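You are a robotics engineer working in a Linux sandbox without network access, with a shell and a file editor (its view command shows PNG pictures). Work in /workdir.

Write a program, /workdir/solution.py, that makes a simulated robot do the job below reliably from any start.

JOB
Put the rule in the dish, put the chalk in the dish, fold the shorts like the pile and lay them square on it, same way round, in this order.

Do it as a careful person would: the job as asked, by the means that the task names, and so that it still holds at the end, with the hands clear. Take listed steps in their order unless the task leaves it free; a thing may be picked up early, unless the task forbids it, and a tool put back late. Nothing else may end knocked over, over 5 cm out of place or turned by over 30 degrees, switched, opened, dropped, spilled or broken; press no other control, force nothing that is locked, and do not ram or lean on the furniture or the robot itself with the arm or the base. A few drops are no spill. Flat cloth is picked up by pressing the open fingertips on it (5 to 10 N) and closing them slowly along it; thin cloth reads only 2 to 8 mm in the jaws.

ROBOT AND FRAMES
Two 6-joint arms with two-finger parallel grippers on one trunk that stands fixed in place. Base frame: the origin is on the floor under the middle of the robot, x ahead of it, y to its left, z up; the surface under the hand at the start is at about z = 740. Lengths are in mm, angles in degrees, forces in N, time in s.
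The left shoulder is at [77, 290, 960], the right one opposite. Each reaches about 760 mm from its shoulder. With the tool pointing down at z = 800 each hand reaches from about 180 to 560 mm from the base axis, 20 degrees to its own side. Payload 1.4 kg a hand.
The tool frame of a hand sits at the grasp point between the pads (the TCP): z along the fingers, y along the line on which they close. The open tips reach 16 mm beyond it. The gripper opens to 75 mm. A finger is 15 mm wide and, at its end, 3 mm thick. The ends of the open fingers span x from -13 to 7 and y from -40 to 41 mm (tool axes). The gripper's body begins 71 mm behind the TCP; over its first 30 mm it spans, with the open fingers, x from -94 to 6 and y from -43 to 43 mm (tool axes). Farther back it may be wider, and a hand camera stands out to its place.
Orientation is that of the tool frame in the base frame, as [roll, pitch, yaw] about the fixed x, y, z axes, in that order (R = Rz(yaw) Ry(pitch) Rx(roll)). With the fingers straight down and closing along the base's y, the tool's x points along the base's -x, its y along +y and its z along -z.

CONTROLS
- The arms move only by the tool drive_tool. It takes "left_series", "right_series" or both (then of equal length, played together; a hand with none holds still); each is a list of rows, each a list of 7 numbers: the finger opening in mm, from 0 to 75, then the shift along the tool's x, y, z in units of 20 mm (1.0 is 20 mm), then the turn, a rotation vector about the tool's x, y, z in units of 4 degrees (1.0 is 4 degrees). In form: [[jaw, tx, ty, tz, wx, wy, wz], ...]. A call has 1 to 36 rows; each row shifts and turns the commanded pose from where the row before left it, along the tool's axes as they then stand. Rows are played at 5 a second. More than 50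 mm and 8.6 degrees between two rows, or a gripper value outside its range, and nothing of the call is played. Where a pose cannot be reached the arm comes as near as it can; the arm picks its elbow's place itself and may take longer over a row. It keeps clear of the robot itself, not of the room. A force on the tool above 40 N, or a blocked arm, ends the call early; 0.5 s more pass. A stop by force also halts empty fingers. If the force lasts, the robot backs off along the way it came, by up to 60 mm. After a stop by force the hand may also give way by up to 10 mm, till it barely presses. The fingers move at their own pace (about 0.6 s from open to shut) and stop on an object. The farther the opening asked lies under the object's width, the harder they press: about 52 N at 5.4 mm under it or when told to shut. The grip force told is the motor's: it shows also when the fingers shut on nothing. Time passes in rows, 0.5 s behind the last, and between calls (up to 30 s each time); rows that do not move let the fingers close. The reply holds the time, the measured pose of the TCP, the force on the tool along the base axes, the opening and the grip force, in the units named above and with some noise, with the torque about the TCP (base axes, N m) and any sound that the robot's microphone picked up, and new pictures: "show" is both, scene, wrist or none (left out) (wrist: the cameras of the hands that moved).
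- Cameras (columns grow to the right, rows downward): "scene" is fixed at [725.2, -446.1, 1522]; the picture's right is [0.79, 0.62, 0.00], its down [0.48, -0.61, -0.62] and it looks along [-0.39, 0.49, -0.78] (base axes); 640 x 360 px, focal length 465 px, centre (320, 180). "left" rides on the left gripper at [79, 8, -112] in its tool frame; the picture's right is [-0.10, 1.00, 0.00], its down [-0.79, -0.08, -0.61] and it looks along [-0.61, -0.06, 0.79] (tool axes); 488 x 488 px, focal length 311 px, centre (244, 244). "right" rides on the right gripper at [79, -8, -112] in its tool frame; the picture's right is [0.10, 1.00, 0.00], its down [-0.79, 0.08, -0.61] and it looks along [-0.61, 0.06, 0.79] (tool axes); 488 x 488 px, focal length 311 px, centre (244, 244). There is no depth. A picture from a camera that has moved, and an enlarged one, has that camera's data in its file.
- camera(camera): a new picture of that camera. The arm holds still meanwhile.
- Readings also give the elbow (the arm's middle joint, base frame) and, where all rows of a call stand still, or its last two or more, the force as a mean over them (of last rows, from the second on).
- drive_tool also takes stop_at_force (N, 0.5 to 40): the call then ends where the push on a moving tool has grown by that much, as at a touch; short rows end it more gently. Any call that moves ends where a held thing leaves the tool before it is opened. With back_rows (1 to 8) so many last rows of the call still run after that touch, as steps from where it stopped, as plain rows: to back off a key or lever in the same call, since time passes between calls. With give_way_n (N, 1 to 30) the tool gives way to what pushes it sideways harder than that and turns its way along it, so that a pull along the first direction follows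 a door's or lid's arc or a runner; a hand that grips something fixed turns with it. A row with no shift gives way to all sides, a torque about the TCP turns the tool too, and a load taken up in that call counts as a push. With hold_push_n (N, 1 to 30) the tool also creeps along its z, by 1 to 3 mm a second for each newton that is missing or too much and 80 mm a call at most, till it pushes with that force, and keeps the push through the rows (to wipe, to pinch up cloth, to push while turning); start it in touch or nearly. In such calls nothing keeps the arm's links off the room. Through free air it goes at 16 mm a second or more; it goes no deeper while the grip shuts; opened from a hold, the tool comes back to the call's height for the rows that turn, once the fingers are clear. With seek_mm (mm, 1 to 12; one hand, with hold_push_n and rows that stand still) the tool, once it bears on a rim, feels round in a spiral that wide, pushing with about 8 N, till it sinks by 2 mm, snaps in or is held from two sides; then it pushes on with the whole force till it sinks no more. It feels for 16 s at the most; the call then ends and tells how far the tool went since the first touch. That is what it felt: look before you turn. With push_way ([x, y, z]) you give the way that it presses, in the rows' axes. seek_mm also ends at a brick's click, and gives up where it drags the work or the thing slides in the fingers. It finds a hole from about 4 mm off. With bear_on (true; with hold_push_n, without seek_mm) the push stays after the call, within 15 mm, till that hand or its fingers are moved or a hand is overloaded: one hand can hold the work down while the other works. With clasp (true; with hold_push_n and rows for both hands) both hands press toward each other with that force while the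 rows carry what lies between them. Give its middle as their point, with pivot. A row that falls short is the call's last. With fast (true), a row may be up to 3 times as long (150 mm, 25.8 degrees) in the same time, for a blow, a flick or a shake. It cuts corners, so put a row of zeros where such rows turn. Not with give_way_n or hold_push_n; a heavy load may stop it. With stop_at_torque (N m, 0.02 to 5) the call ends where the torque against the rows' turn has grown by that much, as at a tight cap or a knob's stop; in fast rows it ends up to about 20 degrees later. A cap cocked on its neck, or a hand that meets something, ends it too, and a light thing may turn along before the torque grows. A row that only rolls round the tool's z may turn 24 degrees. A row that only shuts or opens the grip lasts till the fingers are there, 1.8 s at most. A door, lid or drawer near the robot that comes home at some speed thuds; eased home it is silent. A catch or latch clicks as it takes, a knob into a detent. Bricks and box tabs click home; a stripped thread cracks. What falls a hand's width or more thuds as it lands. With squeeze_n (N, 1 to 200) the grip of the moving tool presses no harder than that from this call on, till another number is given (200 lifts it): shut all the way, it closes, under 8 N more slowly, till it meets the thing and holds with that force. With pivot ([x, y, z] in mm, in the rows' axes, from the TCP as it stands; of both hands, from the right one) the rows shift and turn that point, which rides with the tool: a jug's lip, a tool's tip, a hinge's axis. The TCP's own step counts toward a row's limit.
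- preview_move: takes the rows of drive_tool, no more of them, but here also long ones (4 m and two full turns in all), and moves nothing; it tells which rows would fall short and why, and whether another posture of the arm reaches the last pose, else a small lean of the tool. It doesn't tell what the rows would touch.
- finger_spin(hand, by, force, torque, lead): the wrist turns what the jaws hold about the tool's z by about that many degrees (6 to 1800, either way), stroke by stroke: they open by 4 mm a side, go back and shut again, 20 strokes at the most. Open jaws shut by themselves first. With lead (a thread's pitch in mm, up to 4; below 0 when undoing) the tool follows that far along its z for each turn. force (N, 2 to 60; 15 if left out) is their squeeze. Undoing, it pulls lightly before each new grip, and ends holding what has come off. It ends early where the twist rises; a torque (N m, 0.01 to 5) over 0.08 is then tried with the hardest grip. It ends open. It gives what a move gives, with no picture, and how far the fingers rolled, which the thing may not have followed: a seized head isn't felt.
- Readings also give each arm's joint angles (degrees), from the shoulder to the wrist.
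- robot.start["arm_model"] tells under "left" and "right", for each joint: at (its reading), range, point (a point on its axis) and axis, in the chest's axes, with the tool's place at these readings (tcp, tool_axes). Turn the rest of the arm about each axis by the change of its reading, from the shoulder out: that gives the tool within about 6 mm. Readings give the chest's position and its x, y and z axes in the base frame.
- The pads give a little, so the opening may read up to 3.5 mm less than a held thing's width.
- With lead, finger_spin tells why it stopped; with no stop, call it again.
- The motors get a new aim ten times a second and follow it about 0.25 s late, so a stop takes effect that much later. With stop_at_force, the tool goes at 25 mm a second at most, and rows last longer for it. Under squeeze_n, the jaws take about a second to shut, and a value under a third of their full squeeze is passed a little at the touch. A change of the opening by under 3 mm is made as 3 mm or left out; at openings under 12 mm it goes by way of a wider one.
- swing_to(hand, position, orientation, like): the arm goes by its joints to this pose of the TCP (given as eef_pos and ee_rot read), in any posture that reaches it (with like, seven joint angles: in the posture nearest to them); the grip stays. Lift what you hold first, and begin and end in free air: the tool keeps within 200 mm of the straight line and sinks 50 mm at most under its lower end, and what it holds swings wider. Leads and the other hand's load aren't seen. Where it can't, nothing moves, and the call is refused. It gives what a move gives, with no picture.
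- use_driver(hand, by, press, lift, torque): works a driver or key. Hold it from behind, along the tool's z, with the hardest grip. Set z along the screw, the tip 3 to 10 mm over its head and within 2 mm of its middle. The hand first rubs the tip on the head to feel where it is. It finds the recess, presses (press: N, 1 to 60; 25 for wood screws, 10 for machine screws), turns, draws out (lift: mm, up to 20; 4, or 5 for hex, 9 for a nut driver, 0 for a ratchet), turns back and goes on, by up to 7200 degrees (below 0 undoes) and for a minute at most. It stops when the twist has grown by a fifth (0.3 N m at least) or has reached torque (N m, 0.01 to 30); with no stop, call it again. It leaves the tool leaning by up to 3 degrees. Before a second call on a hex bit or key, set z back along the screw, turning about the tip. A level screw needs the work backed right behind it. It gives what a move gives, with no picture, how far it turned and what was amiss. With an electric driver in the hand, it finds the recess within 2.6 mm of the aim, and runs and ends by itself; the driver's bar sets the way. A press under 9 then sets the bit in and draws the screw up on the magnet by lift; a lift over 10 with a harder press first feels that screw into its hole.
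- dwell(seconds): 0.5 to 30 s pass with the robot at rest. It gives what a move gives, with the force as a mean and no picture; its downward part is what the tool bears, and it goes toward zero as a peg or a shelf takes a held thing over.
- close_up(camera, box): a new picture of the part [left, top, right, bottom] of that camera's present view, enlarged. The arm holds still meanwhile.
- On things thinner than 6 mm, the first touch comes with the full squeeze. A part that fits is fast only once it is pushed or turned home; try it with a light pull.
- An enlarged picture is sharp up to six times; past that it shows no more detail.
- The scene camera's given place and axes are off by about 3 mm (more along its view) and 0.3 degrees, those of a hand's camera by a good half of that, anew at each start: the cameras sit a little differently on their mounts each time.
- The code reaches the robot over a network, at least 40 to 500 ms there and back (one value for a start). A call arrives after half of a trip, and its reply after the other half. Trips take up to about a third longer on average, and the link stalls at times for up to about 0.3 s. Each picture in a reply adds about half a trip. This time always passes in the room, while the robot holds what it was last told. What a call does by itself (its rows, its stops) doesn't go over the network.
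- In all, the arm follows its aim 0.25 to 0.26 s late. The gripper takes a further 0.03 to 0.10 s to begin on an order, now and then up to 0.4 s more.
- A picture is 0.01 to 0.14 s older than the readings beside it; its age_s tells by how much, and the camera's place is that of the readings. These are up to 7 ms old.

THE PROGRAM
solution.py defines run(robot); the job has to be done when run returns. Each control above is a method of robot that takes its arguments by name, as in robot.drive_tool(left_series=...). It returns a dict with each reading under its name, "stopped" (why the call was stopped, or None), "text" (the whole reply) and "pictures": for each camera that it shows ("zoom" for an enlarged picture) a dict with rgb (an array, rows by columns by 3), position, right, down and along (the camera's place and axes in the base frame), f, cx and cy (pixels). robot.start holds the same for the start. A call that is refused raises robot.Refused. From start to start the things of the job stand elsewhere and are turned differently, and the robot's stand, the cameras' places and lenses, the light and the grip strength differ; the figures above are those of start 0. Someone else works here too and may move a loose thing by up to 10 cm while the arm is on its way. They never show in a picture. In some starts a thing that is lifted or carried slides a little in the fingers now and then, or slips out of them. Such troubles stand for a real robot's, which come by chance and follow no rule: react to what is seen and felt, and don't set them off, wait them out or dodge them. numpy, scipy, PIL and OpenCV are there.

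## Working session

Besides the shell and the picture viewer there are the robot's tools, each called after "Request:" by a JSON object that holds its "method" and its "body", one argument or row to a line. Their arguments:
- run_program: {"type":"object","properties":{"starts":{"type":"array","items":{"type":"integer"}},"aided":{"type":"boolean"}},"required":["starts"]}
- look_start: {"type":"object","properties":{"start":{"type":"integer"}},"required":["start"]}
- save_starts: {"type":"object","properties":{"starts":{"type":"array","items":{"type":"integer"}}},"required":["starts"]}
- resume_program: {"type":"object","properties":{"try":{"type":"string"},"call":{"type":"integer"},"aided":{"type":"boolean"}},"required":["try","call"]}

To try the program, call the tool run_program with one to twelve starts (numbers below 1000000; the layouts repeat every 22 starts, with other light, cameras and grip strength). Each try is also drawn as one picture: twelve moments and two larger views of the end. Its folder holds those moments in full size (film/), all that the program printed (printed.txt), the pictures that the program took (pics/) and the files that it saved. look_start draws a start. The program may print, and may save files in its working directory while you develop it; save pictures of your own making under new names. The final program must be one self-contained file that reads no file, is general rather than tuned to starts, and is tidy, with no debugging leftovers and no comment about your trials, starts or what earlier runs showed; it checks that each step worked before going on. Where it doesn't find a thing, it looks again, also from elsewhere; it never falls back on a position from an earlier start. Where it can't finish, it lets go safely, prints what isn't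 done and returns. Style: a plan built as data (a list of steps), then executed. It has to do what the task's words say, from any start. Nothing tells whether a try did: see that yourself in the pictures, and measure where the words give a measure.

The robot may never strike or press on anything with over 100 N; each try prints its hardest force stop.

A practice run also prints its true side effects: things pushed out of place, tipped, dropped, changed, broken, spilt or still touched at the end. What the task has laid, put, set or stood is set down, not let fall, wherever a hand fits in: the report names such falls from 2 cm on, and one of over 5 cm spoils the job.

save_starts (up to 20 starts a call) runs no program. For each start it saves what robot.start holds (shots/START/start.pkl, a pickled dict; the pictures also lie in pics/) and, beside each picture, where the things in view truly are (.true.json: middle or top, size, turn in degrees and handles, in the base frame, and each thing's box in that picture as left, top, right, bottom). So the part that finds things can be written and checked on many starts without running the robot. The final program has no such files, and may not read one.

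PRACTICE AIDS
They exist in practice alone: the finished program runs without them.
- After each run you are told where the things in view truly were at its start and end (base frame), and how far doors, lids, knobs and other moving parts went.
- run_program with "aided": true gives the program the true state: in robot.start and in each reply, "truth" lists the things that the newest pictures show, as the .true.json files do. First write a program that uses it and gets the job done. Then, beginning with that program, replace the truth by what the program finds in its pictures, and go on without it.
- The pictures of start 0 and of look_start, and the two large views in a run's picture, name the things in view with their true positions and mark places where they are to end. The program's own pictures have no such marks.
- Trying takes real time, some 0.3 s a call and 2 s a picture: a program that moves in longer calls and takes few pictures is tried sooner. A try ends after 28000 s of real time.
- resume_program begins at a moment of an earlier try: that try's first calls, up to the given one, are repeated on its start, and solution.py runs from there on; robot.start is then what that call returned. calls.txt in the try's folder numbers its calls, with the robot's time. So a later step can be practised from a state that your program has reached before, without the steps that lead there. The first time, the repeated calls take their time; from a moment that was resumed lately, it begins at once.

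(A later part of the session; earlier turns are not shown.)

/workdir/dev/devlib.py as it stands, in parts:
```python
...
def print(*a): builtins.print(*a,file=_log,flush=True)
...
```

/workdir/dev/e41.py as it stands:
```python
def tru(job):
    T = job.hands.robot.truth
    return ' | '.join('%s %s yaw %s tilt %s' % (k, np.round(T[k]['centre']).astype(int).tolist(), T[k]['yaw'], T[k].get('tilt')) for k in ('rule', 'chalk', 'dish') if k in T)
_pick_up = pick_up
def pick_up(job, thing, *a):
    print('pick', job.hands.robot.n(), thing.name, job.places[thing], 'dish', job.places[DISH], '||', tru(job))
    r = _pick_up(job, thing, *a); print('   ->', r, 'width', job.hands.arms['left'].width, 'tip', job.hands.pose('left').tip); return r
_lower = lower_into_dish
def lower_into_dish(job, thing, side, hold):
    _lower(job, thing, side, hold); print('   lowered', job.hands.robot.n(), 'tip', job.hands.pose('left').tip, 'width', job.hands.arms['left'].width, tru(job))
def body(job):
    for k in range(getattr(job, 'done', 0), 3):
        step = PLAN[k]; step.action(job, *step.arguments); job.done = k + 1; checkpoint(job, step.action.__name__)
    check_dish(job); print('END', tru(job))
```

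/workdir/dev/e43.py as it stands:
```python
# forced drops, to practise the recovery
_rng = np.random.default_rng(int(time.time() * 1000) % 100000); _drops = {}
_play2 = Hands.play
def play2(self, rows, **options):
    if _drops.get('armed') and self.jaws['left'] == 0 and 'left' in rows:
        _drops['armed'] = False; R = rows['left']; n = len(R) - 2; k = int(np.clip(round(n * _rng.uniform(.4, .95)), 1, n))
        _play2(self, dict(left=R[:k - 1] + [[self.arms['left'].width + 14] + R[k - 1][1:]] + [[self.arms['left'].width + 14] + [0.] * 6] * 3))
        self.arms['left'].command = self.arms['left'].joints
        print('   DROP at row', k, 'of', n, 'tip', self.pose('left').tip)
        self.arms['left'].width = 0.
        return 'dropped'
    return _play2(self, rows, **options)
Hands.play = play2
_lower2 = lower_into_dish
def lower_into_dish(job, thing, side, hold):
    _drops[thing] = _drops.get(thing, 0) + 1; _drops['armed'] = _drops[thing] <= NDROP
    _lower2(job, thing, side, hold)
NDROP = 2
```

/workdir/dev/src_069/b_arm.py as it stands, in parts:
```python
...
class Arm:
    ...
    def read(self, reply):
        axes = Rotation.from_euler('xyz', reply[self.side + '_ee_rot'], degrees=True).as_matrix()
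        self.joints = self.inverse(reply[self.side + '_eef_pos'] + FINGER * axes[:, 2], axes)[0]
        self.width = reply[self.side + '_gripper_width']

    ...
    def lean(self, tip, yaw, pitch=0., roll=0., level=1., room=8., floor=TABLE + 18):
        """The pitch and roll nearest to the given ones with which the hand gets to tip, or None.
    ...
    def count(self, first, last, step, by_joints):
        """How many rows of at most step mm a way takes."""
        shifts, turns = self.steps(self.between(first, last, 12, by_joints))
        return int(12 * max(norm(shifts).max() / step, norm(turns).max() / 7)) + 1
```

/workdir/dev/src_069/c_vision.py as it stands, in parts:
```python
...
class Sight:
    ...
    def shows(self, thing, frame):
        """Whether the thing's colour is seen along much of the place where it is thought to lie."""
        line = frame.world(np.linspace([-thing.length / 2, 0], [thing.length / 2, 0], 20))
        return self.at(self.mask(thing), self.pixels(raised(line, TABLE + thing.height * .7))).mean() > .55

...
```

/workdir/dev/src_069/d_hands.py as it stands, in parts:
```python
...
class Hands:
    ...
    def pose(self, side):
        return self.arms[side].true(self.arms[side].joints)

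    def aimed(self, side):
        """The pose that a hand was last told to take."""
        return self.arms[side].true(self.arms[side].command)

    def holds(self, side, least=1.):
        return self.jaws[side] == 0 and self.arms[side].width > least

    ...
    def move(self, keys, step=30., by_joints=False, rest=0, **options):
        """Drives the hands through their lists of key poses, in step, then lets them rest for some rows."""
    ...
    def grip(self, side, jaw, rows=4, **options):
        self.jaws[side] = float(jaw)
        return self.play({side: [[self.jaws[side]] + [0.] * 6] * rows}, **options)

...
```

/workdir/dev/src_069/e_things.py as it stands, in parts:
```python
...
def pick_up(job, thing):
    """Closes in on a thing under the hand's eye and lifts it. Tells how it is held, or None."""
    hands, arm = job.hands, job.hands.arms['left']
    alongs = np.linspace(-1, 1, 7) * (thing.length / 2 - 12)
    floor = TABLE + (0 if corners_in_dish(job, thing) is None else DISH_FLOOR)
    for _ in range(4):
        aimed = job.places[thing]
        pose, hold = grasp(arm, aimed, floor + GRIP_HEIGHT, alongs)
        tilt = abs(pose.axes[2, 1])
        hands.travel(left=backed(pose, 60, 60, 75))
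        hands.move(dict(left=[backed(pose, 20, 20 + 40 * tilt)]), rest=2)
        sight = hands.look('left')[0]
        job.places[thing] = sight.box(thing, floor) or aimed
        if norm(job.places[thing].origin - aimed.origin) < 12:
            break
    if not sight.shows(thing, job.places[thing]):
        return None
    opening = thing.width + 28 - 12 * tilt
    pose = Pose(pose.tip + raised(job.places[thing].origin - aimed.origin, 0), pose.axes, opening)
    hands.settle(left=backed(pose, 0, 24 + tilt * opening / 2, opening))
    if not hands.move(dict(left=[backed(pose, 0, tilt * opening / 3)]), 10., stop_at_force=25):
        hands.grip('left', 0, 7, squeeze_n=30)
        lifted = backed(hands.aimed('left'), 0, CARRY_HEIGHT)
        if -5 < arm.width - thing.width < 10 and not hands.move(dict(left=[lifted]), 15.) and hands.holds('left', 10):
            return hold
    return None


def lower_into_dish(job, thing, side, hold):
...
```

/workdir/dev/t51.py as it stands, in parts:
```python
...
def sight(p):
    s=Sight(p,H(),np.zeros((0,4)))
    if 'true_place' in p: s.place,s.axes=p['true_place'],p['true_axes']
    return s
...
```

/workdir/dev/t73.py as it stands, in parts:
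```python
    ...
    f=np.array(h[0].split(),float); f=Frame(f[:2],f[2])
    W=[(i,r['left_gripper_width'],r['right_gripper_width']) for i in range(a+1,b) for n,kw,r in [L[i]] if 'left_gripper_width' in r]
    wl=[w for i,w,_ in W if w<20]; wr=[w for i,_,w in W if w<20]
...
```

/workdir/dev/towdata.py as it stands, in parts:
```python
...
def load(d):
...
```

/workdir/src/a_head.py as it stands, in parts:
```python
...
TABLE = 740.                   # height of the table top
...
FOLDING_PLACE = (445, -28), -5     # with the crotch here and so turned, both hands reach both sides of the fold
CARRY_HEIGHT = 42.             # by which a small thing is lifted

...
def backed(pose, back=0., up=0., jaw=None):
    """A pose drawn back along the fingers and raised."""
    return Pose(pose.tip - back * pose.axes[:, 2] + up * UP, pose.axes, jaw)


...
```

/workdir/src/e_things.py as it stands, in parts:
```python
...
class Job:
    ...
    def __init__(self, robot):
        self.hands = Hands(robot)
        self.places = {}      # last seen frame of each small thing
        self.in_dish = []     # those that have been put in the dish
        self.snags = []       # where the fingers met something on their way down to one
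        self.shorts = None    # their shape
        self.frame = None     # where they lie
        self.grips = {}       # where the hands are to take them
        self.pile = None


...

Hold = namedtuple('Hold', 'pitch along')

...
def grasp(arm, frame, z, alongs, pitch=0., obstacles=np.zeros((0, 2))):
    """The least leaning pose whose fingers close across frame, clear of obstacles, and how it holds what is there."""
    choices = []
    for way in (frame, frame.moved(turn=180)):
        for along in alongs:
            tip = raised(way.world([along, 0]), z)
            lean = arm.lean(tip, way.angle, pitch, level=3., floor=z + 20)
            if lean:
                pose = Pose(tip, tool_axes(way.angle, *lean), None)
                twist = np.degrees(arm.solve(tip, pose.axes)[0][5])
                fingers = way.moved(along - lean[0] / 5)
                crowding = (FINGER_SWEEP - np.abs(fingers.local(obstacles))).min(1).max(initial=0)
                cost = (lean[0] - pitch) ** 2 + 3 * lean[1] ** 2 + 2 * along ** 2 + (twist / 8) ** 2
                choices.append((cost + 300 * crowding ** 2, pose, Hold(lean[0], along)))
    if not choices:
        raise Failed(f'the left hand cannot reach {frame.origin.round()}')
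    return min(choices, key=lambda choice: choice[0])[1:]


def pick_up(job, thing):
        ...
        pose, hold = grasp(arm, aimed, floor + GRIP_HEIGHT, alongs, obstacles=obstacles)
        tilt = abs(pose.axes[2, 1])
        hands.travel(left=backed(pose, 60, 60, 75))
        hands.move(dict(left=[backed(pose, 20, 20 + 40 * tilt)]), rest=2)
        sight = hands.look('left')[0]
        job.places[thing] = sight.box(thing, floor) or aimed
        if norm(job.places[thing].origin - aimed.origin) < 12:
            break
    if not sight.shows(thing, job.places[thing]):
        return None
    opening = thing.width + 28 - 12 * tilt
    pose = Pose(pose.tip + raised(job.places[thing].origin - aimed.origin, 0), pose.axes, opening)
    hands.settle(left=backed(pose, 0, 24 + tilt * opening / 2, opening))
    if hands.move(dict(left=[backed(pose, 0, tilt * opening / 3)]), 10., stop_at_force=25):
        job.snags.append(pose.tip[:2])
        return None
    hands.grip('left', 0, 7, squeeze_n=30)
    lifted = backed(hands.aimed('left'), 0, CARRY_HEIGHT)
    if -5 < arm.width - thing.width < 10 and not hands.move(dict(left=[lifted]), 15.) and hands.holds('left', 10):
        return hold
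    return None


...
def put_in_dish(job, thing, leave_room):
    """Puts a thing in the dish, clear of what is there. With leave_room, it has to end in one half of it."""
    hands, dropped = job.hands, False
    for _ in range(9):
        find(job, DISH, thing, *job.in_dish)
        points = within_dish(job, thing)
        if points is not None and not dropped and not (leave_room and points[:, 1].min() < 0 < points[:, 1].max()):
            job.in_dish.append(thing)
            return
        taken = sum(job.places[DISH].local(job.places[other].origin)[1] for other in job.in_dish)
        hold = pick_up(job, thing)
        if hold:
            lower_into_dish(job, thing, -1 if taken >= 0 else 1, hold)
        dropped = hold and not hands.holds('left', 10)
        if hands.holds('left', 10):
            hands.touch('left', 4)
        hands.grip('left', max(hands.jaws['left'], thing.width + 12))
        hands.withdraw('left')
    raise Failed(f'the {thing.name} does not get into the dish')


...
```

```bash
cd /workdir && cat > dev/t95.sh <<'E'
for s in "${@:2}"; do echo "=== $s"; grep -v "^   track\|checkpoint" runs/$1_start$s/my.txt | sed 's/np.float64//g; s/ tilt 0//g; s/stopped in row/STOP/; s/(left hand): the force on the tool changed by as much as was asked.*/touch/' | cut -c1-210; done
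E
bash dev/t95.sh 073 485 489 493 495 490
```

```text
=== 485
pick 51 rule F(439.9 169.6 -74.3) dish F(297.0 201.0 22.9) || rule [445, 168, 751] yaw -75.0 | chalk [596, 211, 751] yaw 155.0 | dish [302, 200, 754] yaw -68.0
   -> Hold(pitch=(0.0), along=(0.0)) width 15.1 tip [441.6 169.1 785.3]
   DROP at row 8 of 14 tip [351.8 182.6 793.9]
   lowered 59 tip [351.8 182.6 793.9] width 0.0 rule [361, 196, 768] yaw -10.0 tilt 82 | chalk [596, 211, 751] yaw 155.0 | dish [302, 200, 754] yaw -68.0
pick 63 rule F(359.1 197.3 -10.4) dish F(297.5 202.5 22.5) || rule [361, 196, 768] yaw -10.0 tilt 82 | chalk [596, 211, 751] yaw 155.0 | dish [302, 200, 754] yaw -68.0
   -> Hold(pitch=(0.0), along=(-16.833333333333336)) width 21.2 tip [347.6 199.1 785.1]
   DROP at row 3 of 5 tip [311.1 184.2 789.6]
   lowered 71 tip [311.1 184.2 789.6] width 0.0 rule [328, 181, 755] yaw 20.0 | chalk [596, 211, 751] yaw 155.0 | dish [303, 200, 754] yaw -67.0
pick 75 rule F(324.9 180.1 20.8) dish F(296.3 201.2 22.9) || rule [328, 181, 755] yaw 20.0 | chalk [596, 211, 751] yaw 155.0 | dish [303, 200, 754] yaw -67.0
   -> Hold(pitch=(0.0), along=(-33.66666666666667)) width 15.1 tip [298.2 165.7 791.4]
   lowered 85 tip [275.2 164.7 766.6] width 15.1 rule [309, 177, 769] yaw 23.0 | chalk [596, 211, 751] yaw 155.0 | dish [303, 200, 754] yaw -67.0
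pick 97 chalk F(591.4 216.2 -24.6) dish F(297.3 202.9 23.1) || rule [309, 177, 755] yaw 23.0 | chalk [596, 211, 751] yaw 155.0 | dish [303, 200, 754] yaw -67.0
   -> Hold(pitch=(14.0), along=(0.0)) width 21.2 tip [592.3 214.8 782.9]
   DROP at row 16 of 17 tip [308.5 218.3 800.9]
   lowered 105 tip [308.5 218.3 800.9] width 0.0 rule [309, 177, 755] yaw 23.0 | chalk [311, 219, 755] yaw -161.0 | dish [303, 200, 754] yaw -67.0
pick 109 chalk F(305.9 219.2 19.5) dish F(296.9 200.7 23.0) || rule [309, 177, 755] yaw 23.0 | chalk [311, 219, 755] yaw -161.0 | dish [303, 200, 754] yaw -67.0
   -> Hold(pitch=(0.0), along=(-25.5)) width 21.2 tip [288.5 209.6 789.7]
   DROP at row 1 of 1 tip [265.6 211.7 791.7]
   lowered 117 tip [265.6 211.7 791.7] width 0.0 rule [309, 177, 755] yaw 23.0 | chalk [316, 217, 755] yaw -157.0 | dish [303, 200, 754] yaw -67.0
pick 121 chalk F(311.7 217.1 23.1) dish F(296.8 201.2 22.9) || rule [309, 177, 755] yaw 23.0 | chalk [316, 217, 755] yaw -157.0 | dish [303, 200, 754] yaw -67.0
  ! call 126 STOP 3 touch
   -> None width 50.0 tip [310.1 215.6 763.1]
END rule [309, 176, 755] yaw 23.0 | chalk [316, 216, 755] yaw -157.0 | dish [303, 200, 754] yaw -67.0
=== 489
pick 53 rule F(444.7 159.0 -76.9) dish F(292.8 142.0 -2.3) || rule [437, 162, 751] yaw -77.0 | chalk [559, 124, 751] yaw 128.0 | dish [287, 146, 754] yaw -92.0
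   -> Hold(pitch=(0.0), along=(0.0)) width 15.3 tip [446.6 158.1 782.3]
   DROP at row 7 of 11 tip [342.7 135.1 789.4]
   lowered 62 tip [342.7 135.1 789.4] width 0.0 rule [325, 140, 764] yaw -56.0 tilt 90 | chalk [559, 124, 751] yaw 128.0 | dish [287, 146, 754] yaw -92.0
pick 66 rule F(340.5 136.6 -53.1) dish F(293.8 143.2 -2.1) || rule [325, 140, 764] yaw -56.0 tilt 90 | chalk [559, 124, 751] yaw 128.0 | dish [287, 146, 754] yaw -92.0
   -> Hold(pitch=(0.0), along=(0.0)) width 21.3 tip [342.5 132.3 786.7]
   DROP at row 7 of 8 tip [297.6 121.3 791.2]
   lowered 74 tip [297.6 121.3 791.2] width 0.0 rule [302, 148, 752] yaw -42.0 tilt 90 | chalk [559, 124, 751] yaw 128.0 | dish [287, 145, 754] yaw -92.0
pick 78 rule F(310.1 145.9 -42.0) dish F(293.9 142.8 -2.1) || rule [302, 148, 752] yaw -42.0 tilt 90 | chalk [559, 124, 751] yaw 128.0 | dish [287, 145, 754] yaw -92.0
   -> Hold(pitch=(0.0), along=(0.0)) width 21.3 tip [310.  144.  789.8]
   lowered 88 tip [293.7 119.1 767.2] width 21.3 rule [289, 123, 768] yaw -2.0 tilt 90 | chalk [559, 124, 751] yaw 128.0 | dish [287, 145, 754] yaw -92.0
pick 99 chalk F(567.2 119.8 -52.4) dish F(292.8 143.8 -2.1) || rule [288, 124, 752] yaw -2.0 tilt 90 | chalk [559, 124, 751] yaw 128.0 | dish [287, 145, 754] yaw -92.0
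   -> Hold(pitch=(14.0), along=(0.0)) width 21.6 tip [571.9 117.7 786.4]
   DROP at row 13 of 18 tip [391.7 136.6 804.8]
   lowered 114 tip [391.7 136.6 804.8] width 0.0 rule [288, 124, 752] yaw -2.0 tilt 90 | chalk [420, 140, 751] yaw 106.0 tilt 90 | dish [286, 145, 754] yaw -92.0
pick 120 chalk F(428.8 135.5 -73.7) dish F(293.9 143.2 -2.3) || rule [288, 124, 752] yaw -2.0 tilt 90 | chalk [420, 140, 751] yaw 106.0 tilt 90 | dish [286, 145, 754] yaw -92.0
   -> Hold(pitch=(0.0), along=(0.0)) width 21.3 tip [430.  136.7 785.3]
   DROP at row 8 of 11 tip [327.7 161.1 793.1]
   lowered 128 tip [327.7 161.1 793.1] width 0.0 rule [288, 122, 752] yaw -4.0 tilt 90 | chalk [338, 163, 767] yaw 125.0 tilt 90 | dish [286, 146, 754] yaw -92.0
pick 132 chalk F(353.8 161.3 -50.4) dish F(293.9 143.6 -1.9) || rule [288, 122, 752] yaw -4.0 tilt 90 | chalk [338, 163, 767] yaw 125.0 tilt 90 | dish [286, 146, 754] yaw -92.0
   -> Hold(pitch=(0.0), along=(-8.500000000000002)) width 21.6 tip [343.2 161.1 786.1]
   lowered 142 tip [286.8 165.3 765.4] width 21.6 rule [288, 122, 752] yaw -4.0 tilt 90 | chalk [285, 168, 785] yaw 179.0 tilt 90 | dish [287, 146, 754] yaw -92.0
END rule [288, 122, 752] yaw -4.0 tilt 90 | chalk [283, 169, 755] yaw 179.0 tilt 90 | dish [286, 146, 754] yaw -92.0
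=== 493
pick 53 rule F(463.8 164.6 36.7) dish F(300.2 224.2 -7.3) || rule [462, 168, 751] yaw -143.0 | chalk [536, 282, 751] yaw 98.0 | dish [298, 225, 754] yaw -97.0
   -> Hold(pitch=(0.0), along=(0.0)) width 15.2 tip [465.9 164.3 783.6]
   DROP at row 8 of 9 tip [315.5 196.5 792.1]
   lowered 61 tip [315.5 196.5 792.1] width 0.0 rule [330, 210, 768] yaw 174.0 tilt 13 | chalk [536, 282, 751] yaw 98.0 | dish [298, 225, 754] yaw -97.0
pick 67 rule F(333.1 211.2 -4.7) dish F(298.5 223.8 -7.3) || rule [330, 210, 768] yaw 174.0 tilt 13 | chalk [536, 282, 751] yaw 98.0 | dish [298, 225, 754] yaw -97.0
   -> Hold(pitch=(0.0), along=(0.0)) width 15.4 tip [336.5 207.8 786.6]
   DROP at row 2 of 2 tip [295.3 198.4 793. ]
   lowered 75 tip [295.3 198.4 793. ] width 0.0 rule [289, 201, 755] yaw 170.0 | chalk [536, 282, 751] yaw 98.0 | dish [298, 225, 754] yaw -97.0
pick 79 rule F(291.5 197.5 -10.0) dish F(298.6 222.9 -7.3) || rule [289, 201, 755] yaw 170.0 | chalk [536, 282, 751] yaw 98.0 | dish [298, 225, 754] yaw -97.0
   -> Hold(pitch=(0.0), along=(-16.833333333333336)) width 15.4 tip [280.8 203.4 788.9]
   lowered 89 tip [280.5 204.1 763.9] width 15.4 rule [292, 203, 770] yaw 173.0 | chalk [536, 282, 751] yaw 98.0 | dish [298, 225, 754] yaw -97.0
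pick 101 chalk F(540.2 279.2 -82.4) dish F(298.9 223.7 -7.2) || rule [292, 204, 755] yaw 173.0 | chalk [536, 282, 751] yaw 98.0 | dish [298, 225, 754] yaw -97.0
   -> Hold(pitch=(0.0), along=(0.0)) width 21.4 tip [543.  281.9 784.2]
   DROP at row 6 of 13 tip [439.9 265.7 797.8]
   lowered 110 tip [439.9 265.7 797.8] width 0.0 rule [292, 204, 755] yaw 173.0 | chalk [459, 271, 751] yaw 129.0 | dish [298, 225, 754] yaw -97.0
pick 114 chalk F(463.0 270.0 -51.6) dish F(300.3 224.2 -7.2) || rule [292, 204, 755] yaw 173.0 | chalk [459, 271, 751] yaw 129.0 | dish [298, 225, 754] yaw -97.0
   -> Hold(pitch=(0.0), along=(0.0)) width 21.4 tip [465.7 270.2 787. ]
   DROP at row 7 of 8 tip [325.2 250.3 794.3]
   lowered 122 tip [325.2 250.3 794.3] width 0.0 rule [292, 204, 755] yaw 173.0 | chalk [353, 259, 779] yaw 156.0 | dish [298, 225, 754] yaw -97.0
pick 126 chalk F(371.1 262.5 -24.8) dish F(300.2 224.0 -7.5) || rule [292, 204, 755] yaw 173.0 | chalk [353, 259, 779] yaw 156.0 | dish [298, 225, 754] yaw -97.0
   -> None width 75.0 tip [381.3 258.1 786.2]
pick 133 chalk F(370.8 262.3 -24.7) dish F(299.8 224.0 -7.4) || rule [292, 204, 755] yaw 173.0 | chalk [353, 259, 779] yaw 156.0 | dish [298, 225, 754] yaw -97.0
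   -> None width 75.0 tip [378.8 259.1 787.6]
pick 140 chalk F(370.7 262.0 -24.6) dish F(299.9 223.9 -7.4) || rule [292, 204, 755] yaw 173.0 | chalk [353, 259, 779] yaw 156.0 | dish [298, 225, 754] yaw -97.0
   -> None width 75.0 tip [379.6 256.9 789.3]
pick 147 chalk F(370.9 262.3 -24.8) dish F(299.9 224.0 -7.4) || rule [292, 204, 755] yaw 173.0 | chalk [353, 259, 779] yaw 156.0 | dish [298, 225, 754] yaw -97.0
   -> None width 75.0 tip [380.3 258.8 785.9]
pick 154 chalk F(370.9 261.7 -24.8) dish F(299.8 223.7 -7.4) || rule [292, 204, 755] yaw 173.0 | chalk [353, 259, 779] yaw 156.0 | dish [298, 225, 754] yaw -97.0
   -> None width 75.0 tip [373.1 260.4 786.5]
pick 161 chalk F(370.2 261.8 -24.8) dish F(299.5 223.8 -7.4) || rule [292, 204, 755] yaw 173.0 | chalk [353, 259, 779] yaw 156.0 | dish [298, 225, 754] yaw -97.0
   -> Hold(pitch=(0.0), along=(8.499999999999998)) width 21.3 tip [381.3 257.3 783.8]
   lowered 179 tip [322.9 217.9 763.3] width 21.3 rule [307, 178, 755] yaw -173.0 | chalk [299, 218, 790] yaw -173.0 tilt 5 | dish [307, 198, 754] yaw -83.0
END rule [307, 174, 755] yaw -173.0 | chalk [299, 215, 755] yaw -175.0 | dish [307, 193, 754] yaw -83.0
=== 495
pick 51 rule F(426.2 46.7 -59.0) dish F(261.8 120.8 8.6) || rule [431, 55, 751] yaw -59.0 | chalk [546, 155, 751] yaw 177.0 | dish [268, 128, 754] yaw -81.0
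   -> Hold(pitch=(0.0), along=(0.0)) width 15.4 tip [422.5  47.5 783.4]
   DROP at row 6 of 10 tip [329.5  75.7 794.1]
   lowered 59 tip [329.5  75.7 794.1] width 0.0 rule [357, 83, 779] yaw -31.0 | chalk [546, 155, 751] yaw 177.0 | dish [268, 128, 754] yaw -81.0
pick 70 rule F(362.9 63.7 -30.5) dish F(262.6 124.5 8.4) || rule [357, 83, 779] yaw -31.0 | chalk [546, 155, 751] yaw 177.0 | dish [268, 128, 754] yaw -81.0
   -> Hold(pitch=(0.0), along=(16.83333333333333)) width 15.0 tip [386.3  57.2 784.5]
   DROP at row 5 of 6 tip [304.5  95.9 791.9]
   lowered 79 tip [304.5  95.9 791.9] width 0.0 rule [285, 117, 752] yaw -14.0 tilt 90 | chalk [546, 155, 751] yaw 177.0 | dish [268, 128, 754] yaw -81.0
pick 83 rule F(277.5 110.4 -14.0) dish F(260.1 121.1 9.1) || rule [285, 117, 752] yaw -14.0 tilt 90 | chalk [546, 155, 751] yaw 177.0 | dish [268, 128, 754] yaw -81.0
   -> Hold(pitch=(0.0), along=(0.0)) width 21.3 tip [277.4 110.  788.1]
   lowered 94 tip [269.5  98.6 762.9] width 21.3 rule [281, 107, 766] yaw 8.0 tilt 90 | chalk [546, 155, 751] yaw 177.0 | dish [269, 128, 754] yaw -81.0
pick 103 chalk F(541.8 149.5 -3.6) dish F(262.9 122.6 8.8) || rule [280, 108, 752] yaw 8.0 tilt 90 | chalk [546, 155, 751] yaw 177.0 | dish [269, 128, 754] yaw -81.0
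   -> Hold(pitch=(8.0), along=(0.0)) width 21.3 tip [536.  150.5 784.5]
   DROP at row 13 of 16 tip [323.1 131.9 800.3]
   lowered 111 tip [323.1 131.9 800.3] width 0.0 rule [280, 108, 752] yaw 8.0 tilt 90 | chalk [374, 140, 768] yaw -172.0 tilt 30 | dish [268, 128, 754] yaw -81.0
pick 117 chalk F(366.9 131.4 6.3) dish F(261.1 121.6 9.3) || rule [280, 108, 752] yaw 8.0 tilt 90 | chalk [374, 140, 768] yaw -172.0 tilt 30 | dish [268, 128, 754] yaw -81.0
   -> Hold(pitch=(0.0), along=(8.499999999999998)) width 21.5 tip [378.4 131.  784.9]
   DROP at row 5 of 6 tip [288. 143. 792.]
   lowered 126 tip [288. 143. 792.] width 0.0 rule [280, 108, 752] yaw 8.0 tilt 90 | chalk [289, 146, 755] yaw 176.0 | dish [268, 128, 754] yaw -81.0
pick 130 chalk F(281.1 140.6 -4.8) dish F(259.5 121.9 9.1) || rule [280, 108, 752] yaw 8.0 tilt 90 | chalk [289, 146, 755] yaw 176.0 | dish [268, 128, 754] yaw -81.0
   -> Hold(pitch=(0.0), along=(-25.5)) width 21.5 tip [260.7 138.7 789.7]
   lowered 140 tip [235.9 140.5 765.6] width 21.5 rule [280, 107, 752] yaw 8.0 tilt 90 | chalk [267, 152, 770] yaw -170.0 | dish [268, 128, 754] yaw -81.0
END rule [280, 107, 752] yaw 8.0 tilt 90 | chalk [268, 152, 755] yaw -170.0 | dish [268, 128, 754] yaw -81.0
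=== 490
pick 53 rule F(522.5 222.8 42.9) dish F(286.2 237.9 0.6) || rule [520, 220, 751] yaw -138.0 | chalk [699, 60, 751] yaw -175.0 | dish [286, 237, 754] yaw -90.0
   -> None width 75.0 tip [521.4 222.1 789.9]
pick 62 rule F(617.1 196.0 43.9) dish F(287.4 237.9 -0.1) || rule [614, 193, 751] yaw -138.0 | chalk [699, 60, 751] yaw -175.0 | dish [286, 237, 754] yaw -90.0
   -> Hold(pitch=(16.0), along=(0.0)) width 15.4 tip [615.7 195.9 786.5]
   DROP at row 12 of 18 tip [412.8 195.4 814.9]
   lowered 70 tip [412.8 195.4 814.9] width 0.0 rule [442, 196, 751] yaw -165.0 | chalk [699, 60, 751] yaw -175.0 | dish [286, 237, 754] yaw -90.0
pick 81 rule F(442.6 196.5 14.5) dish F(285.6 237.6 -0.2) || rule [442, 196, 751] yaw -165.0 | chalk [699, 60, 751] yaw -175.0 | dish [286, 237, 754] yaw -90.0
   -> Hold(pitch=(0.0), along=(0.0)) width 15.4 tip [445.1 195.8 783.7]
   DROP at row 4 of 8 tip [367.  200.8 792.6]
   lowered 90 tip [367.  200.8 792.6] width 0.0 rule [416, 188, 764] yaw -160.0 tilt 85 | chalk [699, 60, 751] yaw -175.0 | dish [286, 237, 754] yaw -90.0
pick 96 rule F(418.5 186.0 21.4) dish F(293.9 236.4 -0.5) || rule [416, 188, 764] yaw -160.0 tilt 85 | chalk [699, 60, 751] yaw -175.0 | dish [286, 237, 754] yaw -90.0
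   -> Hold(pitch=(0.0), along=(0.0)) width 21.3 tip [422.4 186.6 785.4]
   lowered 107 tip [294.8 214.2 764.7] width 21.3 rule [293, 215, 780] yaw 179.0 tilt 90 | chalk [699, 60, 751] yaw -175.0 | dish [286, 237, 754] yaw -90.0
pick 119 chalk F(701.2 60.8 5.7) dish F(284.8 238.4 0.1) || rule [293, 215, 752] yaw 179.0 tilt 90 | chalk [699, 60, 751] yaw -175.0 | dish [286, 237, 754] yaw -90.0
   -> Hold(pitch=(44.0), along=(-8.500000000000002)) width 21.6 tip [686.2  60.8 784.8]
   DROP at row 11 of 25 tip [550.5 164.6 811.6]
   lowered 128 tip [550.5 164.6 811.6] width 0.0 rule [293, 215, 752] yaw 179.0 tilt 90 | chalk [568, 155, 751] yaw -174.0 | dish [286, 237, 754] yaw -90.0
pick 139 chalk F(568.0 154.2 5.6) dish F(284.9 237.8 -0.5) || rule [293, 215, 752] yaw 179.0 tilt 90 | chalk [568, 155, 751] yaw -174.0 | dish [286, 237, 754] yaw -90.0
   -> Hold(pitch=(12.0), along=(0.0)) width 21.3 tip [570.1 156.5 783.9]
   DROP at row 13 of 18 tip [383.9 237.6 810.2]
   lowered 148 tip [383.9 237.6 810.2] width 0.0 rule [292, 215, 752] yaw 179.0 tilt 90 | chalk [410, 228, 751] yaw 178.0 | dish [283, 237, 754] yaw -90.0
pick 154 chalk F(411.1 227.8 -1.8) dish F(284.1 239.0 -0.1) || rule [292, 215, 752] yaw 179.0 tilt 90 | chalk [410, 228, 751] yaw 178.0 | dish [283, 237, 754] yaw -90.0
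   -> Hold(pitch=(0.0), along=(0.0)) width 21.3 tip [414.6 227.3 784.1]
   lowered 165 tip [286.1 262.4 763.9] width 21.3 rule [292, 215, 752] yaw 179.0 tilt 90 | chalk [284, 262, 767] yaw 179.0 | dish [283, 237, 754] yaw -90.0
END rule [292, 215, 752] yaw 179.0 tilt 90 | chalk [284, 262, 755] yaw 179.0 | dish [283, 237, 754] yaw -90.0
```

```bash
cd /workdir && bash dev/t95.sh 073 484 486 487 488 491 492 494 | grep -v "^pick" | sed 's/ | dish.*//' | cut -c1-150
```

```text
=== 484
   -> Hold(pitch=(0.0), along=(0.0)) width 15.1 tip [520.6 262.7 783.8]
   DROP at row 11 of 12 tip [321.3 147.1 791.7]
   lowered 61 tip [321.3 147.1 791.7] width 0.0 rule [326, 155, 752] yaw 122.0 tilt 90 | chalk [643, 185, 751] yaw -4.0
   -> Hold(pitch=(0.0), along=(0.0)) width 21.3 tip [328.6 155.1 791. ]
   DROP at row 6 of 7 tip [305.9 143.5 793.2]
   lowered 73 tip [305.9 143.5 793.2] width 0.0 rule [309, 147, 752] yaw 147.0 tilt 90 | chalk [643, 185, 751] yaw -4.0
   -> Hold(pitch=(0.0), along=(0.0)) width 21.3 tip [311.3 148.  788.8]
   lowered 87 tip [305.1 140.2 765.7] width 21.3 rule [307, 139, 768] yaw 164.0 tilt 90 | chalk [643, 185, 751] yaw -4.0
   -> Hold(pitch=(26.0), along=(0.0)) width 21.3 tip [642.8 190.1 783.2]
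   DROP at row 15 of 20 tip [416.8 171.  810.6]
   lowered 107 tip [416.8 171.  810.6] width 0.0 rule [306, 140, 752] yaw 164.0 tilt 90 | chalk [443, 172, 751] yaw -40.0
   -> Hold(pitch=(0.0), along=(0.0)) width 21.3 tip [446.6 172.7 783.6]
   DROP at row 5 of 7 tip [353.2 178.5 792.3]
   lowered 120 tip [353.2 178.5 792.3] width 0.0 rule [307, 140, 752] yaw 164.0 tilt 90 | chalk [355, 178, 755] yaw 10.0 tilt 90
   -> Hold(pitch=(0.0), along=(-8.500000000000002)) width 21.3 tip [351.3 176.5 789.8]
   lowered 134 tip [310.1 185.7 765.7] width 21.3 rule [307, 140, 752] yaw 164.0 tilt 90 | chalk [316, 184, 769] yaw -14.0 tilt 90
END rule [307, 140, 752] yaw 164.0 tilt 90 | chalk [316, 184, 755] yaw -14.0 tilt 90
=== 486
   -> Hold(pitch=(0.0), along=(0.0)) width 15.5 tip [493.2 193.  782. ]
   DROP at row 8 of 11 tip [345.1 178.4 796.2]
   lowered 61 tip [345.1 178.4 796.2] width 0.0 rule [385, 184, 778] yaw -24.0 tilt 11 | chalk [626, 181, 751] yaw 99.0
   -> Hold(pitch=(0.0), along=(0.0)) width 15.5 tip [410.8 182.1 785.5]
   DROP at row 4 of 6 tip [327.8 180.7 793.7]
   lowered 75 tip [327.8 180.7 793.7] width 0.0 rule [329, 181, 769] yaw 10.0 tilt 13 | chalk [626, 181, 751] yaw 99.0
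   -> Hold(pitch=(0.0), along=(0.0)) width 15.5 tip [335.9 177.  785.2]
   lowered 89 tip [287.8 181.5 764.4] width 15.5 rule [285, 183, 787] yaw -3.0 tilt 13 | chalk [626, 181, 751] yaw 99.0
   -> Hold(pitch=(-6.0), along=(0.0)) width 21.6 tip [626.6 180.1 786.1]
   DROP at row 11 of 18 tip [432.6 177.5 792.2]
   lowered 110 tip [432.6 177.5 792.2] width 0.0 rule [285, 182, 755] yaw -2.0 | chalk [457, 178, 751] yaw 36.0
   -> Hold(pitch=(0.0), along=(0.0)) width 21.2 tip [457.2 176.9 786.3]
   DROP at row 6 of 9 tip [348.2 206.3 796.3]
   lowered 124 tip [348.2 206.3 796.3] width 0.0 rule [285, 182, 755] yaw -2.0 | chalk [383, 197, 778] yaw 15.0 tilt 13
   -> Hold(pitch=(0.0), along=(16.999999999999996)) width 21.4 tip [410.5 203.4 786.8]
   lowered 138 tip [310.5 222.7 764.9] width 21.4 rule [285, 182, 755] yaw -2.0 | chalk [297, 225, 784] yaw -4.0 tilt 29
END rule [285, 182, 755] yaw -2.0 | chalk [297, 225, 755] yaw -4.0
=== 487
   -> Hold(pitch=(4.0), along=(0.0)) width 15.5 tip [460.4  33.9 783.9]
   DROP at row 6 of 13 tip [383.4  68.4 799.7]
   lowered 59 tip [383.4  68.4 799.7] width 0.0 rule [411, 60, 751] yaw 151.0 | chalk [546, 201, 751] yaw -170.0
   -> Hold(pitch=(0.0), along=(0.0)) width 15.2 tip [411.8  56.4 786. ]
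   DROP at row 7 of 9 tip [306.9 112.8 795.5]
   lowered 71 tip [306.9 112.8 795.5] width 0.0 rule [309, 121, 769] yaw 163.0 tilt 13 | chalk [546, 201, 751] yaw -170.0
   -> Hold(pitch=(0.0), along=(0.0)) width 15.2 tip [313.1 117.8 785.5]
   lowered 87 tip [272.2 131.6 765.6] width 15.2 rule [271, 136, 786] yaw 159.0 tilt 14 | chalk [546, 201, 751] yaw -170.0
   -> Hold(pitch=(6.0), along=(0.0)) width 21.4 tip [544.5 200.4 783. ]
   DROP at row 11 of 15 tip [368.4 166.5 799.6]
   lowered 107 tip [368.4 166.5 799.6] width 0.0 rule [271, 136, 755] yaw 159.0 | chalk [404, 179, 768] yaw -180.0 tilt 30
   -> Hold(pitch=(0.0), along=(0.0)) width 21.4 tip [402.5 172.1 786.7]
   DROP at row 3 of 6 tip [343.6 170.4 793.6]
   lowered 121 tip [343.6 170.4 793.6] width 0.0 rule [270, 136, 755] yaw 159.0 | chalk [355, 176, 770] yaw 158.0 tilt 26
   -> Hold(pitch=(0.0), along=(25.5)) width 19.5 tip [392.3 163.5 785.7]
   lowered 135 tip [313.6 168.8 764.8] width 19.5 rule [272, 137, 755] yaw 160.0 | chalk [279, 187, 787] yaw 157.0 tilt 24
END rule [271, 136, 755] yaw 160.0 | chalk [282, 185, 755] yaw 158.0
=== 488
   -> Hold(pitch=(0.0), along=(0.0)) width 15.2 tip [505.  258.1 784. ]
   DROP at row 6 of 12 tip [412.  182.7 794.3]
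   lowered 59 tip [412.  182.7 794.3] width 0.0 rule [444, 214, 748] yaw 158.0 tilt 90 | chalk [603, 122, 751] yaw -26.0
   -> Hold(pitch=(0.0), along=(16.83333333333333)) width 21.1 tip [456.5 209.6 786.5]
   DROP at row 6 of 8 tip [351.9 156.  791.9]
   lowered 71 tip [351.9 156.  791.9] width 0.0 rule [349, 171, 765] yaw 168.0 tilt 94 | chalk [603, 122, 751] yaw -26.0
   -> Hold(pitch=(0.0), along=(0.0)) width 21.5 tip [351.4 168.  787.3]
   lowered 87 tip [302.2 157.2 767.6] width 21.5 rule [302, 161, 785] yaw 152.0 tilt 93 | chalk [603, 122, 751] yaw -26.0
   -> Hold(pitch=(22.0), along=(0.0)) width 21.5 tip [599.7 123.4 782.6]
   DROP at row 12 of 18 tip [435.2 164.7 808.6]
   lowered 105 tip [435.2 164.7 808.6] width 0.0 rule [302, 161, 752] yaw 152.0 tilt 90 | chalk [458, 161, 751] yaw -28.0
   -> Hold(pitch=(0.0), along=(0.0)) width 21.5 tip [458.2 157.7 784.2]
   DROP at row 7 of 8 tip [342.1 190.7 792.7]
   lowered 117 tip [342.1 190.7 792.7] width 0.0 rule [302, 161, 752] yaw 152.0 tilt 90 | chalk [361, 189, 755] yaw -29.0
  ! call 126 STOP 3 touch
   -> None width 50.0 tip [374.2 179.9 765.5]
END rule [302, 162, 752] yaw 152.0 tilt 90 | chalk [361, 190, 755] yaw -29.0
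=== 491
   -> Hold(pitch=(0.0), along=(0.0)) width 15.2 tip [414.8  63.3 784.3]
   DROP at row 5 of 12 tip [337.2  74.3 794.2]
   lowered 61 tip [337.2  74.3 794.2] width 0.0 rule [367, 77, 751] yaw -63.0 | chalk [566, 84, 751] yaw 22.0
   -> Hold(pitch=(0.0), along=(0.0)) width 15.2 tip [363.   78.7 784.7]
   DROP at row 6 of 9 tip [281.7  85.5 792.3]
   lowered 75 tip [281.7  85.5 792.3] width 0.0 rule [286, 88, 767] yaw -57.0 tilt 84 | chalk [566, 84, 751] yaw 22.0
   -> Hold(pitch=(0.0), along=(-16.833333333333336)) width 21.6 tip [272.  100.1 785.3]
   lowered 91 tip [230.5  87.2 764.3] width 21.6 rule [252, 87, 784] yaw -3.0 tilt 92 | chalk [566, 84, 751] yaw 22.0
   -> None width 74.8 tip [554.1  82.2 789.1]
   -> Hold(pitch=(0.0), along=(0.0)) width 21.4 tip [474.   91.4 782.4]
   DROP at row 7 of 12 tip [363.3  97.7 796.9]
   lowered 118 tip [363.3  97.7 796.9] width 0.0 rule [252, 86, 752] yaw -4.0 tilt 90 | chalk [388, 99, 751] yaw 15.0
   -> Hold(pitch=(0.0), along=(0.0)) width 21.2 tip [379.1  99.4 784.1]
   DROP at row 5 of 6 tip [285.2 127.3 792.4]
   lowered 130 tip [285.2 127.3 792.4] width 0.0 rule [252, 86, 752] yaw -4.0 tilt 90 | chalk [302, 113, 770] yaw 10.0 tilt 24
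   -> Hold(pitch=(0.0), along=(8.499999999999998)) width 21.6 tip [305.3 107.6 784.9]
  ! call 142 STOP 4 (left hand): the held thing left the tool; the commanded pose is now the measured one []
   lowered 142 tip [272.5 133.8 791.5] width 0.0 rule [253, 75, 752] yaw 7.0 tilt 90 | chalk [278, 135, 755] yaw -4.0
   -> Hold(pitch=(0.0), along=(0.0)) width 21.4 tip [271.3 134.  789.8]
   lowered 156 tip [265.4 137.8 766.1] width 21.4 rule [253, 75, 752] yaw 7.0 tilt 90 | chalk [274, 138, 770] yaw -4.0
END rule [253, 75, 752] yaw 7.0 tilt 90 | chalk [274, 138, 755] yaw -3.0
=== 492
   -> Hold(pitch=(0.0), along=(0.0)) width 15.4 tip [503.5 180.6 783.4]
   DROP at row 13 of 17 tip [385.3 208.5 791.9]
   lowered 59 tip [385.3 208.5 791.9] width 0.0 rule [384, 214, 764] yaw -3.0 tilt 90 | chalk [657, 239, 751] yaw 46.0
   -> Hold(pitch=(0.0), along=(-16.833333333333336)) width 21.3 tip [379.1 212.1 786.1]
   DROP at row 2 of 4 tip [359.7 204.7 790.9]
   lowered 71 tip [359.7 204.7 790.9] width 0.0 rule [377, 213, 752] yaw -1.0 tilt 90 | chalk [657, 239, 751] yaw 46.0
   -> Hold(pitch=(0.0), along=(-16.833333333333336)) width 21.1 tip [362.7 209.5 790.6]
   lowered 85 tip [347.6 196.9 766.9] width 21.1 rule [365, 205, 768] yaw 21.0 tilt 90 | chalk [657, 239, 751] yaw 46.0
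   -> Hold(pitch=(28.0), along=(0.0)) width 21.6 tip [660.5 237.8 787. ]
   DROP at row 17 of 21 tip [427.8 232.1 806.2]
   lowered 106 tip [427.8 232.1 806.2] width 0.0 rule [364, 205, 752] yaw 21.0 tilt 90 | chalk [469, 228, 768] yaw 15.0 tilt 29
   -> Hold(pitch=(0.0), along=(8.499999999999998)) width 21.6 tip [482.9 232.9 783.5]
   DROP at row 5 of 7 tip [397.  246.  791.8]
   lowered 129 tip [397.  246.  791.8] width 0.0 rule [360, 197, 752] yaw 16.0 tilt 90 | chalk [384, 246, 755] yaw 2.0 tilt 90
   -> Hold(pitch=(0.0), along=(-17.000000000000004)) width 21.3 tip [372.1 244.5 789.9]
   lowered 143 tip [331.8 242.7 765.9] width 21.3 rule [360, 197, 752] yaw 16.0 tilt 90 | chalk [346, 249, 769] yaw 20.0 tilt 90
END rule [360, 197, 752] yaw 16.0 tilt 90 | chalk [346, 249, 755] yaw 20.0 tilt 90
=== 494
   -> Hold(pitch=(0.0), along=(0.0)) width 15.4 tip [484.8 190.2 784.2]
   DROP at row 7 of 16 tip [397.3 183.5 790.9]
   lowered 59 tip [397.3 183.5 790.9] width 0.0 rule [419, 188, 751] yaw -53.0 | chalk [659, 54, 751] yaw -69.0
   -> Hold(pitch=(0.0), along=(50.5)) width 15.4 tip [452.  147.8 785.5]
   DROP at row 10 of 11 tip [363.  174.  791.8]
   lowered 72 tip [363.  174.  791.8] width 0.0 rule [323, 171, 755] yaw 1.0 | chalk [659, 54, 751] yaw -69.0
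   -> Hold(pitch=(0.0), along=(0.0)) width 15.4 tip [323.4 168.2 791.2]
   lowered 86 tip [309.5 154.5 765.6] width 15.4 rule [311, 154, 770] yaw 22.0 | chalk [659, 54, 751] yaw -69.0
   -> Hold(pitch=(36.0), along=(0.0)) width 21.6 tip [657.1  53.7 787. ]
   DROP at row 16 of 21 tip [390.8 154.4 810.5]
   lowered 107 tip [390.8 154.4 810.5] width 0.0 rule [311, 154, 755] yaw 22.0 | chalk [410, 97, 751] yaw -8.0 tilt 180
   -> Hold(pitch=(0.0), along=(0.0)) width 21.3 tip [405.7  95.9 784.8]
   DROP at row 5 of 8 tip [338.3 166.2 798.6]
   lowered 119 tip [338.3 166.2 798.6] width 0.0 rule [300, 168, 755] yaw 35.0 | chalk [352, 149, 755] yaw 22.0 tilt 180
   -> Hold(pitch=(-30.0), along=(0.0)) width 24.4 tip [353.3 147.6 791.3]
   lowered 154 tip [349.3 148.9 789.8] width 24.2 rule [298, 168, 788] yaw 35.0 tilt 6 | chalk [348, 148, 792] yaw 24.0 tilt 174
END rule [305, 168, 755] yaw 35.0 | chalk [355, 147, 755] yaw 24.0 tilt 180
```

```bash
cd /workdir && python3 - <<'E'
import pickle,glob,numpy as np
W=[]
for f in glob.glob('/workdir/runs/05[4-7]*/log.pkl')+glob.glob('/workdir/runs/06[27]*/log.pkl')+glob.glob('/workdir/runs/073*/log.pkl'):
    for n,k,r in pickle.load(open(f,'rb')):
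        if k.get('squeeze_n')==30: W.append(r['left_gripper_width'])
W=np.sort(W); print(len(W),W[:6],W[(W>16)&(W<21)],W[-14:])
p='src/e_things.py'; s=open(p).read()
def rep(a,b):
    global s
    assert s.count(a)==1,a
    s=s.replace(a,b)
rep("Hold = namedtuple('Hold', 'pitch along')","Hold = namedtuple('Hold', 'pitch along crowding')")
rep("choices.append((cost + 300 * crowding ** 2, pose, Hold(lean[0], along)))","choices.append((cost + 300 * crowding ** 2, pose, Hold(lean[0], along, crowding)))")
rep("    if not sight.shows(thing, job.places[thing]):\n","    if not sight.shows(thing, job.places[thing]) or (floor > TABLE and hold.crowding > 5):\n")
rep('''    if hands.move(dict(left=[backed(pose, 0, tilt * opening / 3)]), 10., stop_at_force=25):
        job.snags.append(pose.tip[:2])
        return None
    hands.grip('left', 0, 7, squeeze_n=30)
    lifted = backed(hands.aimed('left'), 0, CARRY_HEIGHT)
    if -5 < arm.width - thing.width < 10 and not hands.move(dict(left=[lifted]), 15.) and hands.holds('left', 10):
        return hold
    return None
''','''    if not hands.move(dict(left=[backed(pose, 0, tilt * opening / 3)]), 10., stop_at_force=25):
        hands.grip('left', 0, 7, squeeze_n=30)
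        if thing.width - 5 < arm.width < max(thing.width, thing.height) + 1.5:
            stopped = hands.move(dict(left=[backed(hands.aimed('left'), 0, CARRY_HEIGHT)]), 15.)
            return hold if not stopped and hands.holds('left', 10) else None
    job.snags.append(pose.tip[:2])
    return None
''')
rep("# where the fingers met something on their way down to one","# where the fingers met something else than they were to take")
rep('''    """Puts a thing in the dish, clear of what is there. With leave_room, it has to end in one half of it."""
''','''    """Puts a thing in the dish, clear of what is there. With leave_room, it has to end in one half of it.

    What slips out of the fingers is sought and set down anew, even from within the dish if they fit in there.
    """
''')
open(p,'w').write(s)
p='src/a_head.py'; s=open(p).read()
rep("CARRY_HEIGHT = 42. ","CARRY_HEIGHT = 44. ")
open(p,'w').write(s)
E
sed -n '/^Hold/,$p' src/e_things.py | sed -n '30,150p'; awk 'length>120' src/*.py; dev/mk.sh dev/e41.py dev/e43.py
```

```text
218 [15.  15.  15.  15.  15.1 15.1] [18.3 19.5] [21.6 21.6 21.6 21.6 21.6 21.6 21.6 21.7 21.7 21.7 21.8 22.4 22.4 24.4]
    corners = np.array([[1, 1], [1, -1], [-1, -1], [-1, 1]]) * [thing.length / 2, thing.width / 2]
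    return job.places[thing].world(np.linspace(corners, np.roll(corners, 1, 0), 40).reshape(-1, 2))


def within_dish(job, thing):
    """A thing's border in the frame of the dish, or None if it does not lie within it."""
    points = job.places[DISH].local(border(job, thing))
    return points if (np.abs(points) < [DISH.length / 2 + 5, DISH.width / 2 + 3]).all() else None


def grasp(arm, frame, z, alongs, pitch=0., obstacles=np.zeros((0, 2))):
    """The least leaning pose whose fingers close across frame, clear of obstacles, and how it holds what is there."""
    choices = []
    for way in (frame, frame.moved(turn=180)):
        for along in alongs:
            tip = raised(way.world([along, 0]), z)
            lean = arm.lean(tip, way.angle, pitch, level=3., floor=z + 20)
            if lean:
                pose = Pose(tip, tool_axes(way.angle, *lean), None)
                twist = np.degrees(arm.solve(tip, pose.axes)[0][5])
                fingers = way.moved(along - lean[0] / 5)
                crowding = (FINGER_SWEEP - np.abs(fingers.local(obstacles))).min(1).max(initial=0)
                cost = (lean[0] - pitch) ** 2 + 3 * lean[1] ** 2 + 2 * along ** 2 + (twist / 8) ** 2
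                choices.append((cost + 300 * crowding ** 2, pose, Hold(lean[0], along, crowding)))
    if not choices:
        raise Failed(f'the left hand cannot reach {frame.origin.round()}')
    return min(choices, key=lambda choice: choice[0])[1:]


def pick_up(job, thing):
    """Closes in on a thing under the hand's eye and lifts it. Tells how it is held, or None."""
    hands, arm = job.hands, job.hands.arms['left']
    alongs = np.linspace(-1, 1, 7) * (thing.length / 2 - 12)
    floor = TABLE + (0 if within_dish(job, thing) is None else DISH_FLOOR)
    obstacles = np.vstack([border(job, other) for other, place in job.places.items() if place and other != thing]
                          + job.snags)
    for _ in range(4):
        aimed = job.places[thing]
        pose, hold = grasp(arm, aimed, floor + GRIP_HEIGHT, alongs, obstacles=obstacles)
        tilt = abs(pose.axes[2, 1])
        hands.travel(left=backed(pose, 60, 60, 75))
        hands.move(dict(left=[backed(pose, 20, 20 + 40 * tilt)]), rest=2)
        sight = hands.look('left')[0]
        job.places[thing] = sight.box(thing, floor) or aimed
        if norm(job.places[thing].origin - aimed.origin) < 12:
            break
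    if not sight.shows(thing, job.places[thing]) or (floor > TABLE and hold.crowding > 5):
        return None
    opening = thing.width + 28 - 12 * tilt
    pose = Pose(pose.tip + raised(job.places[thing].origin - aimed.origin, 0), pose.axes, opening)
    hands.settle(left=backed(pose, 0, 24 + tilt * opening / 2, opening))
    if not hands.move(dict(left=[backed(pose, 0, tilt * opening / 3)]), 10., stop_at_force=25):
        hands.grip('left', 0, 7, squeeze_n=30)
        if thing.width - 5 < arm.width < max(thing.width, thing.height) + 1.5:
            stopped = hands.move(dict(left=[backed(hands.aimed('left'), 0, CARRY_HEIGHT)]), 15.)
            return hold if not stopped and hands.holds('left', 10) else None
    job.snags.append(pose.tip[:2])
    return None


def lower_into_dish(job, thing, side, hold):
    """Carries the held thing low over the table and lowers it lengthwise into one side of the dish."""
    hands, arm = job.hands, job.hands.arms['left']
    start = hands.aimed('left')
    for _ in range(3):
        dish = job.places[DISH]
        outward_by = np.clip(PLATE[0] + DISH.length / 2 - dish.origin[0], 0, (DISH.length - thing.length) / 2 - 10)
        place = dish.moved(outward_by, side * DISH.width / 5.2)
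        pose, placing = grasp(arm, place, TABLE + DISH_FLOOR + GRIP_HEIGHT, [hold.along], hold.pitch)
        dip = abs(np.sin(np.radians(hold.pitch - placing.pitch))) * (thing.length / 2 + abs(hold.along))
        stopped = hands.move(dict(left=[backed(pose, 0, CARRY_HEIGHT + dip)]), 22., by_joints=True, rest=2)
        if stopped or not hands.holds('left', 10):
            return
        if hands.look('left')[0].agrees(DISH, dish):
            job.places[thing] = place
            hands.settle(12., left=backed(pose, 0, 14 + dip))
            if dip > 4:
                # Held lightly, a slanting thing swivels flat in the fingers as its low end meets the dish.
                hands.move(dict(left=[backed(pose, 0, 3)]), 6., squeeze_n=6)
            return
        if hands.move(dict(left=[start]), 22., by_joints=True):
            return
        watched = hands.look_at('right', raised(dish.origin, TABLE), [40, -280, 330]) + hands.look('scene', 'left')
        job.places[DISH] = spot(watched, DISH) or dish
        hands.park('right')


def put_in_dish(job, thing, leave_room):
    """Puts a thing in the dish, clear of what is there. With leave_room, it has to end in one half of it.

    What slips out of the fingers is sought and set down anew, even from within the dish if they fit in there.
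    """
    hands, dropped = job.hands, False
    for _ in range(9):
        find(job, DISH, thing, *job.in_dish)
        points = within_dish(job, thing)
        if points is not None and not dropped and not (leave_room and points[:, 1].min() < 0 < points[:, 1].max()):
            job.in_dish.append(thing)
            return
        taken = sum(job.places[DISH].local(job.places[other].origin)[1] for other in job.in_dish)
        hold = pick_up(job, thing)
        if hold:
            lower_into_dish(job, thing, -1 if taken >= 0 else 1, hold)
        dropped = hold and not hands.holds('left', 10)
        if hands.holds('left', 10):
            hands.touch('left', 4)
        hands.grip('left', max(hands.jaws['left'], thing.width + 12))
        hands.withdraw('left')
    raise Failed(f'the {thing.name} does not get into the dish')


def check_dish(job):
    """Makes sure that what was put in the dish still lies there."""
    find(job, DISH, *job.in_dish)
    job.hands.park('left')
    for thing in job.in_dish:
        if within_dish(job, thing) is None:
            raise Failed(f'the {thing.name} is no longer in the dish')


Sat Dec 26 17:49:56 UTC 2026
```

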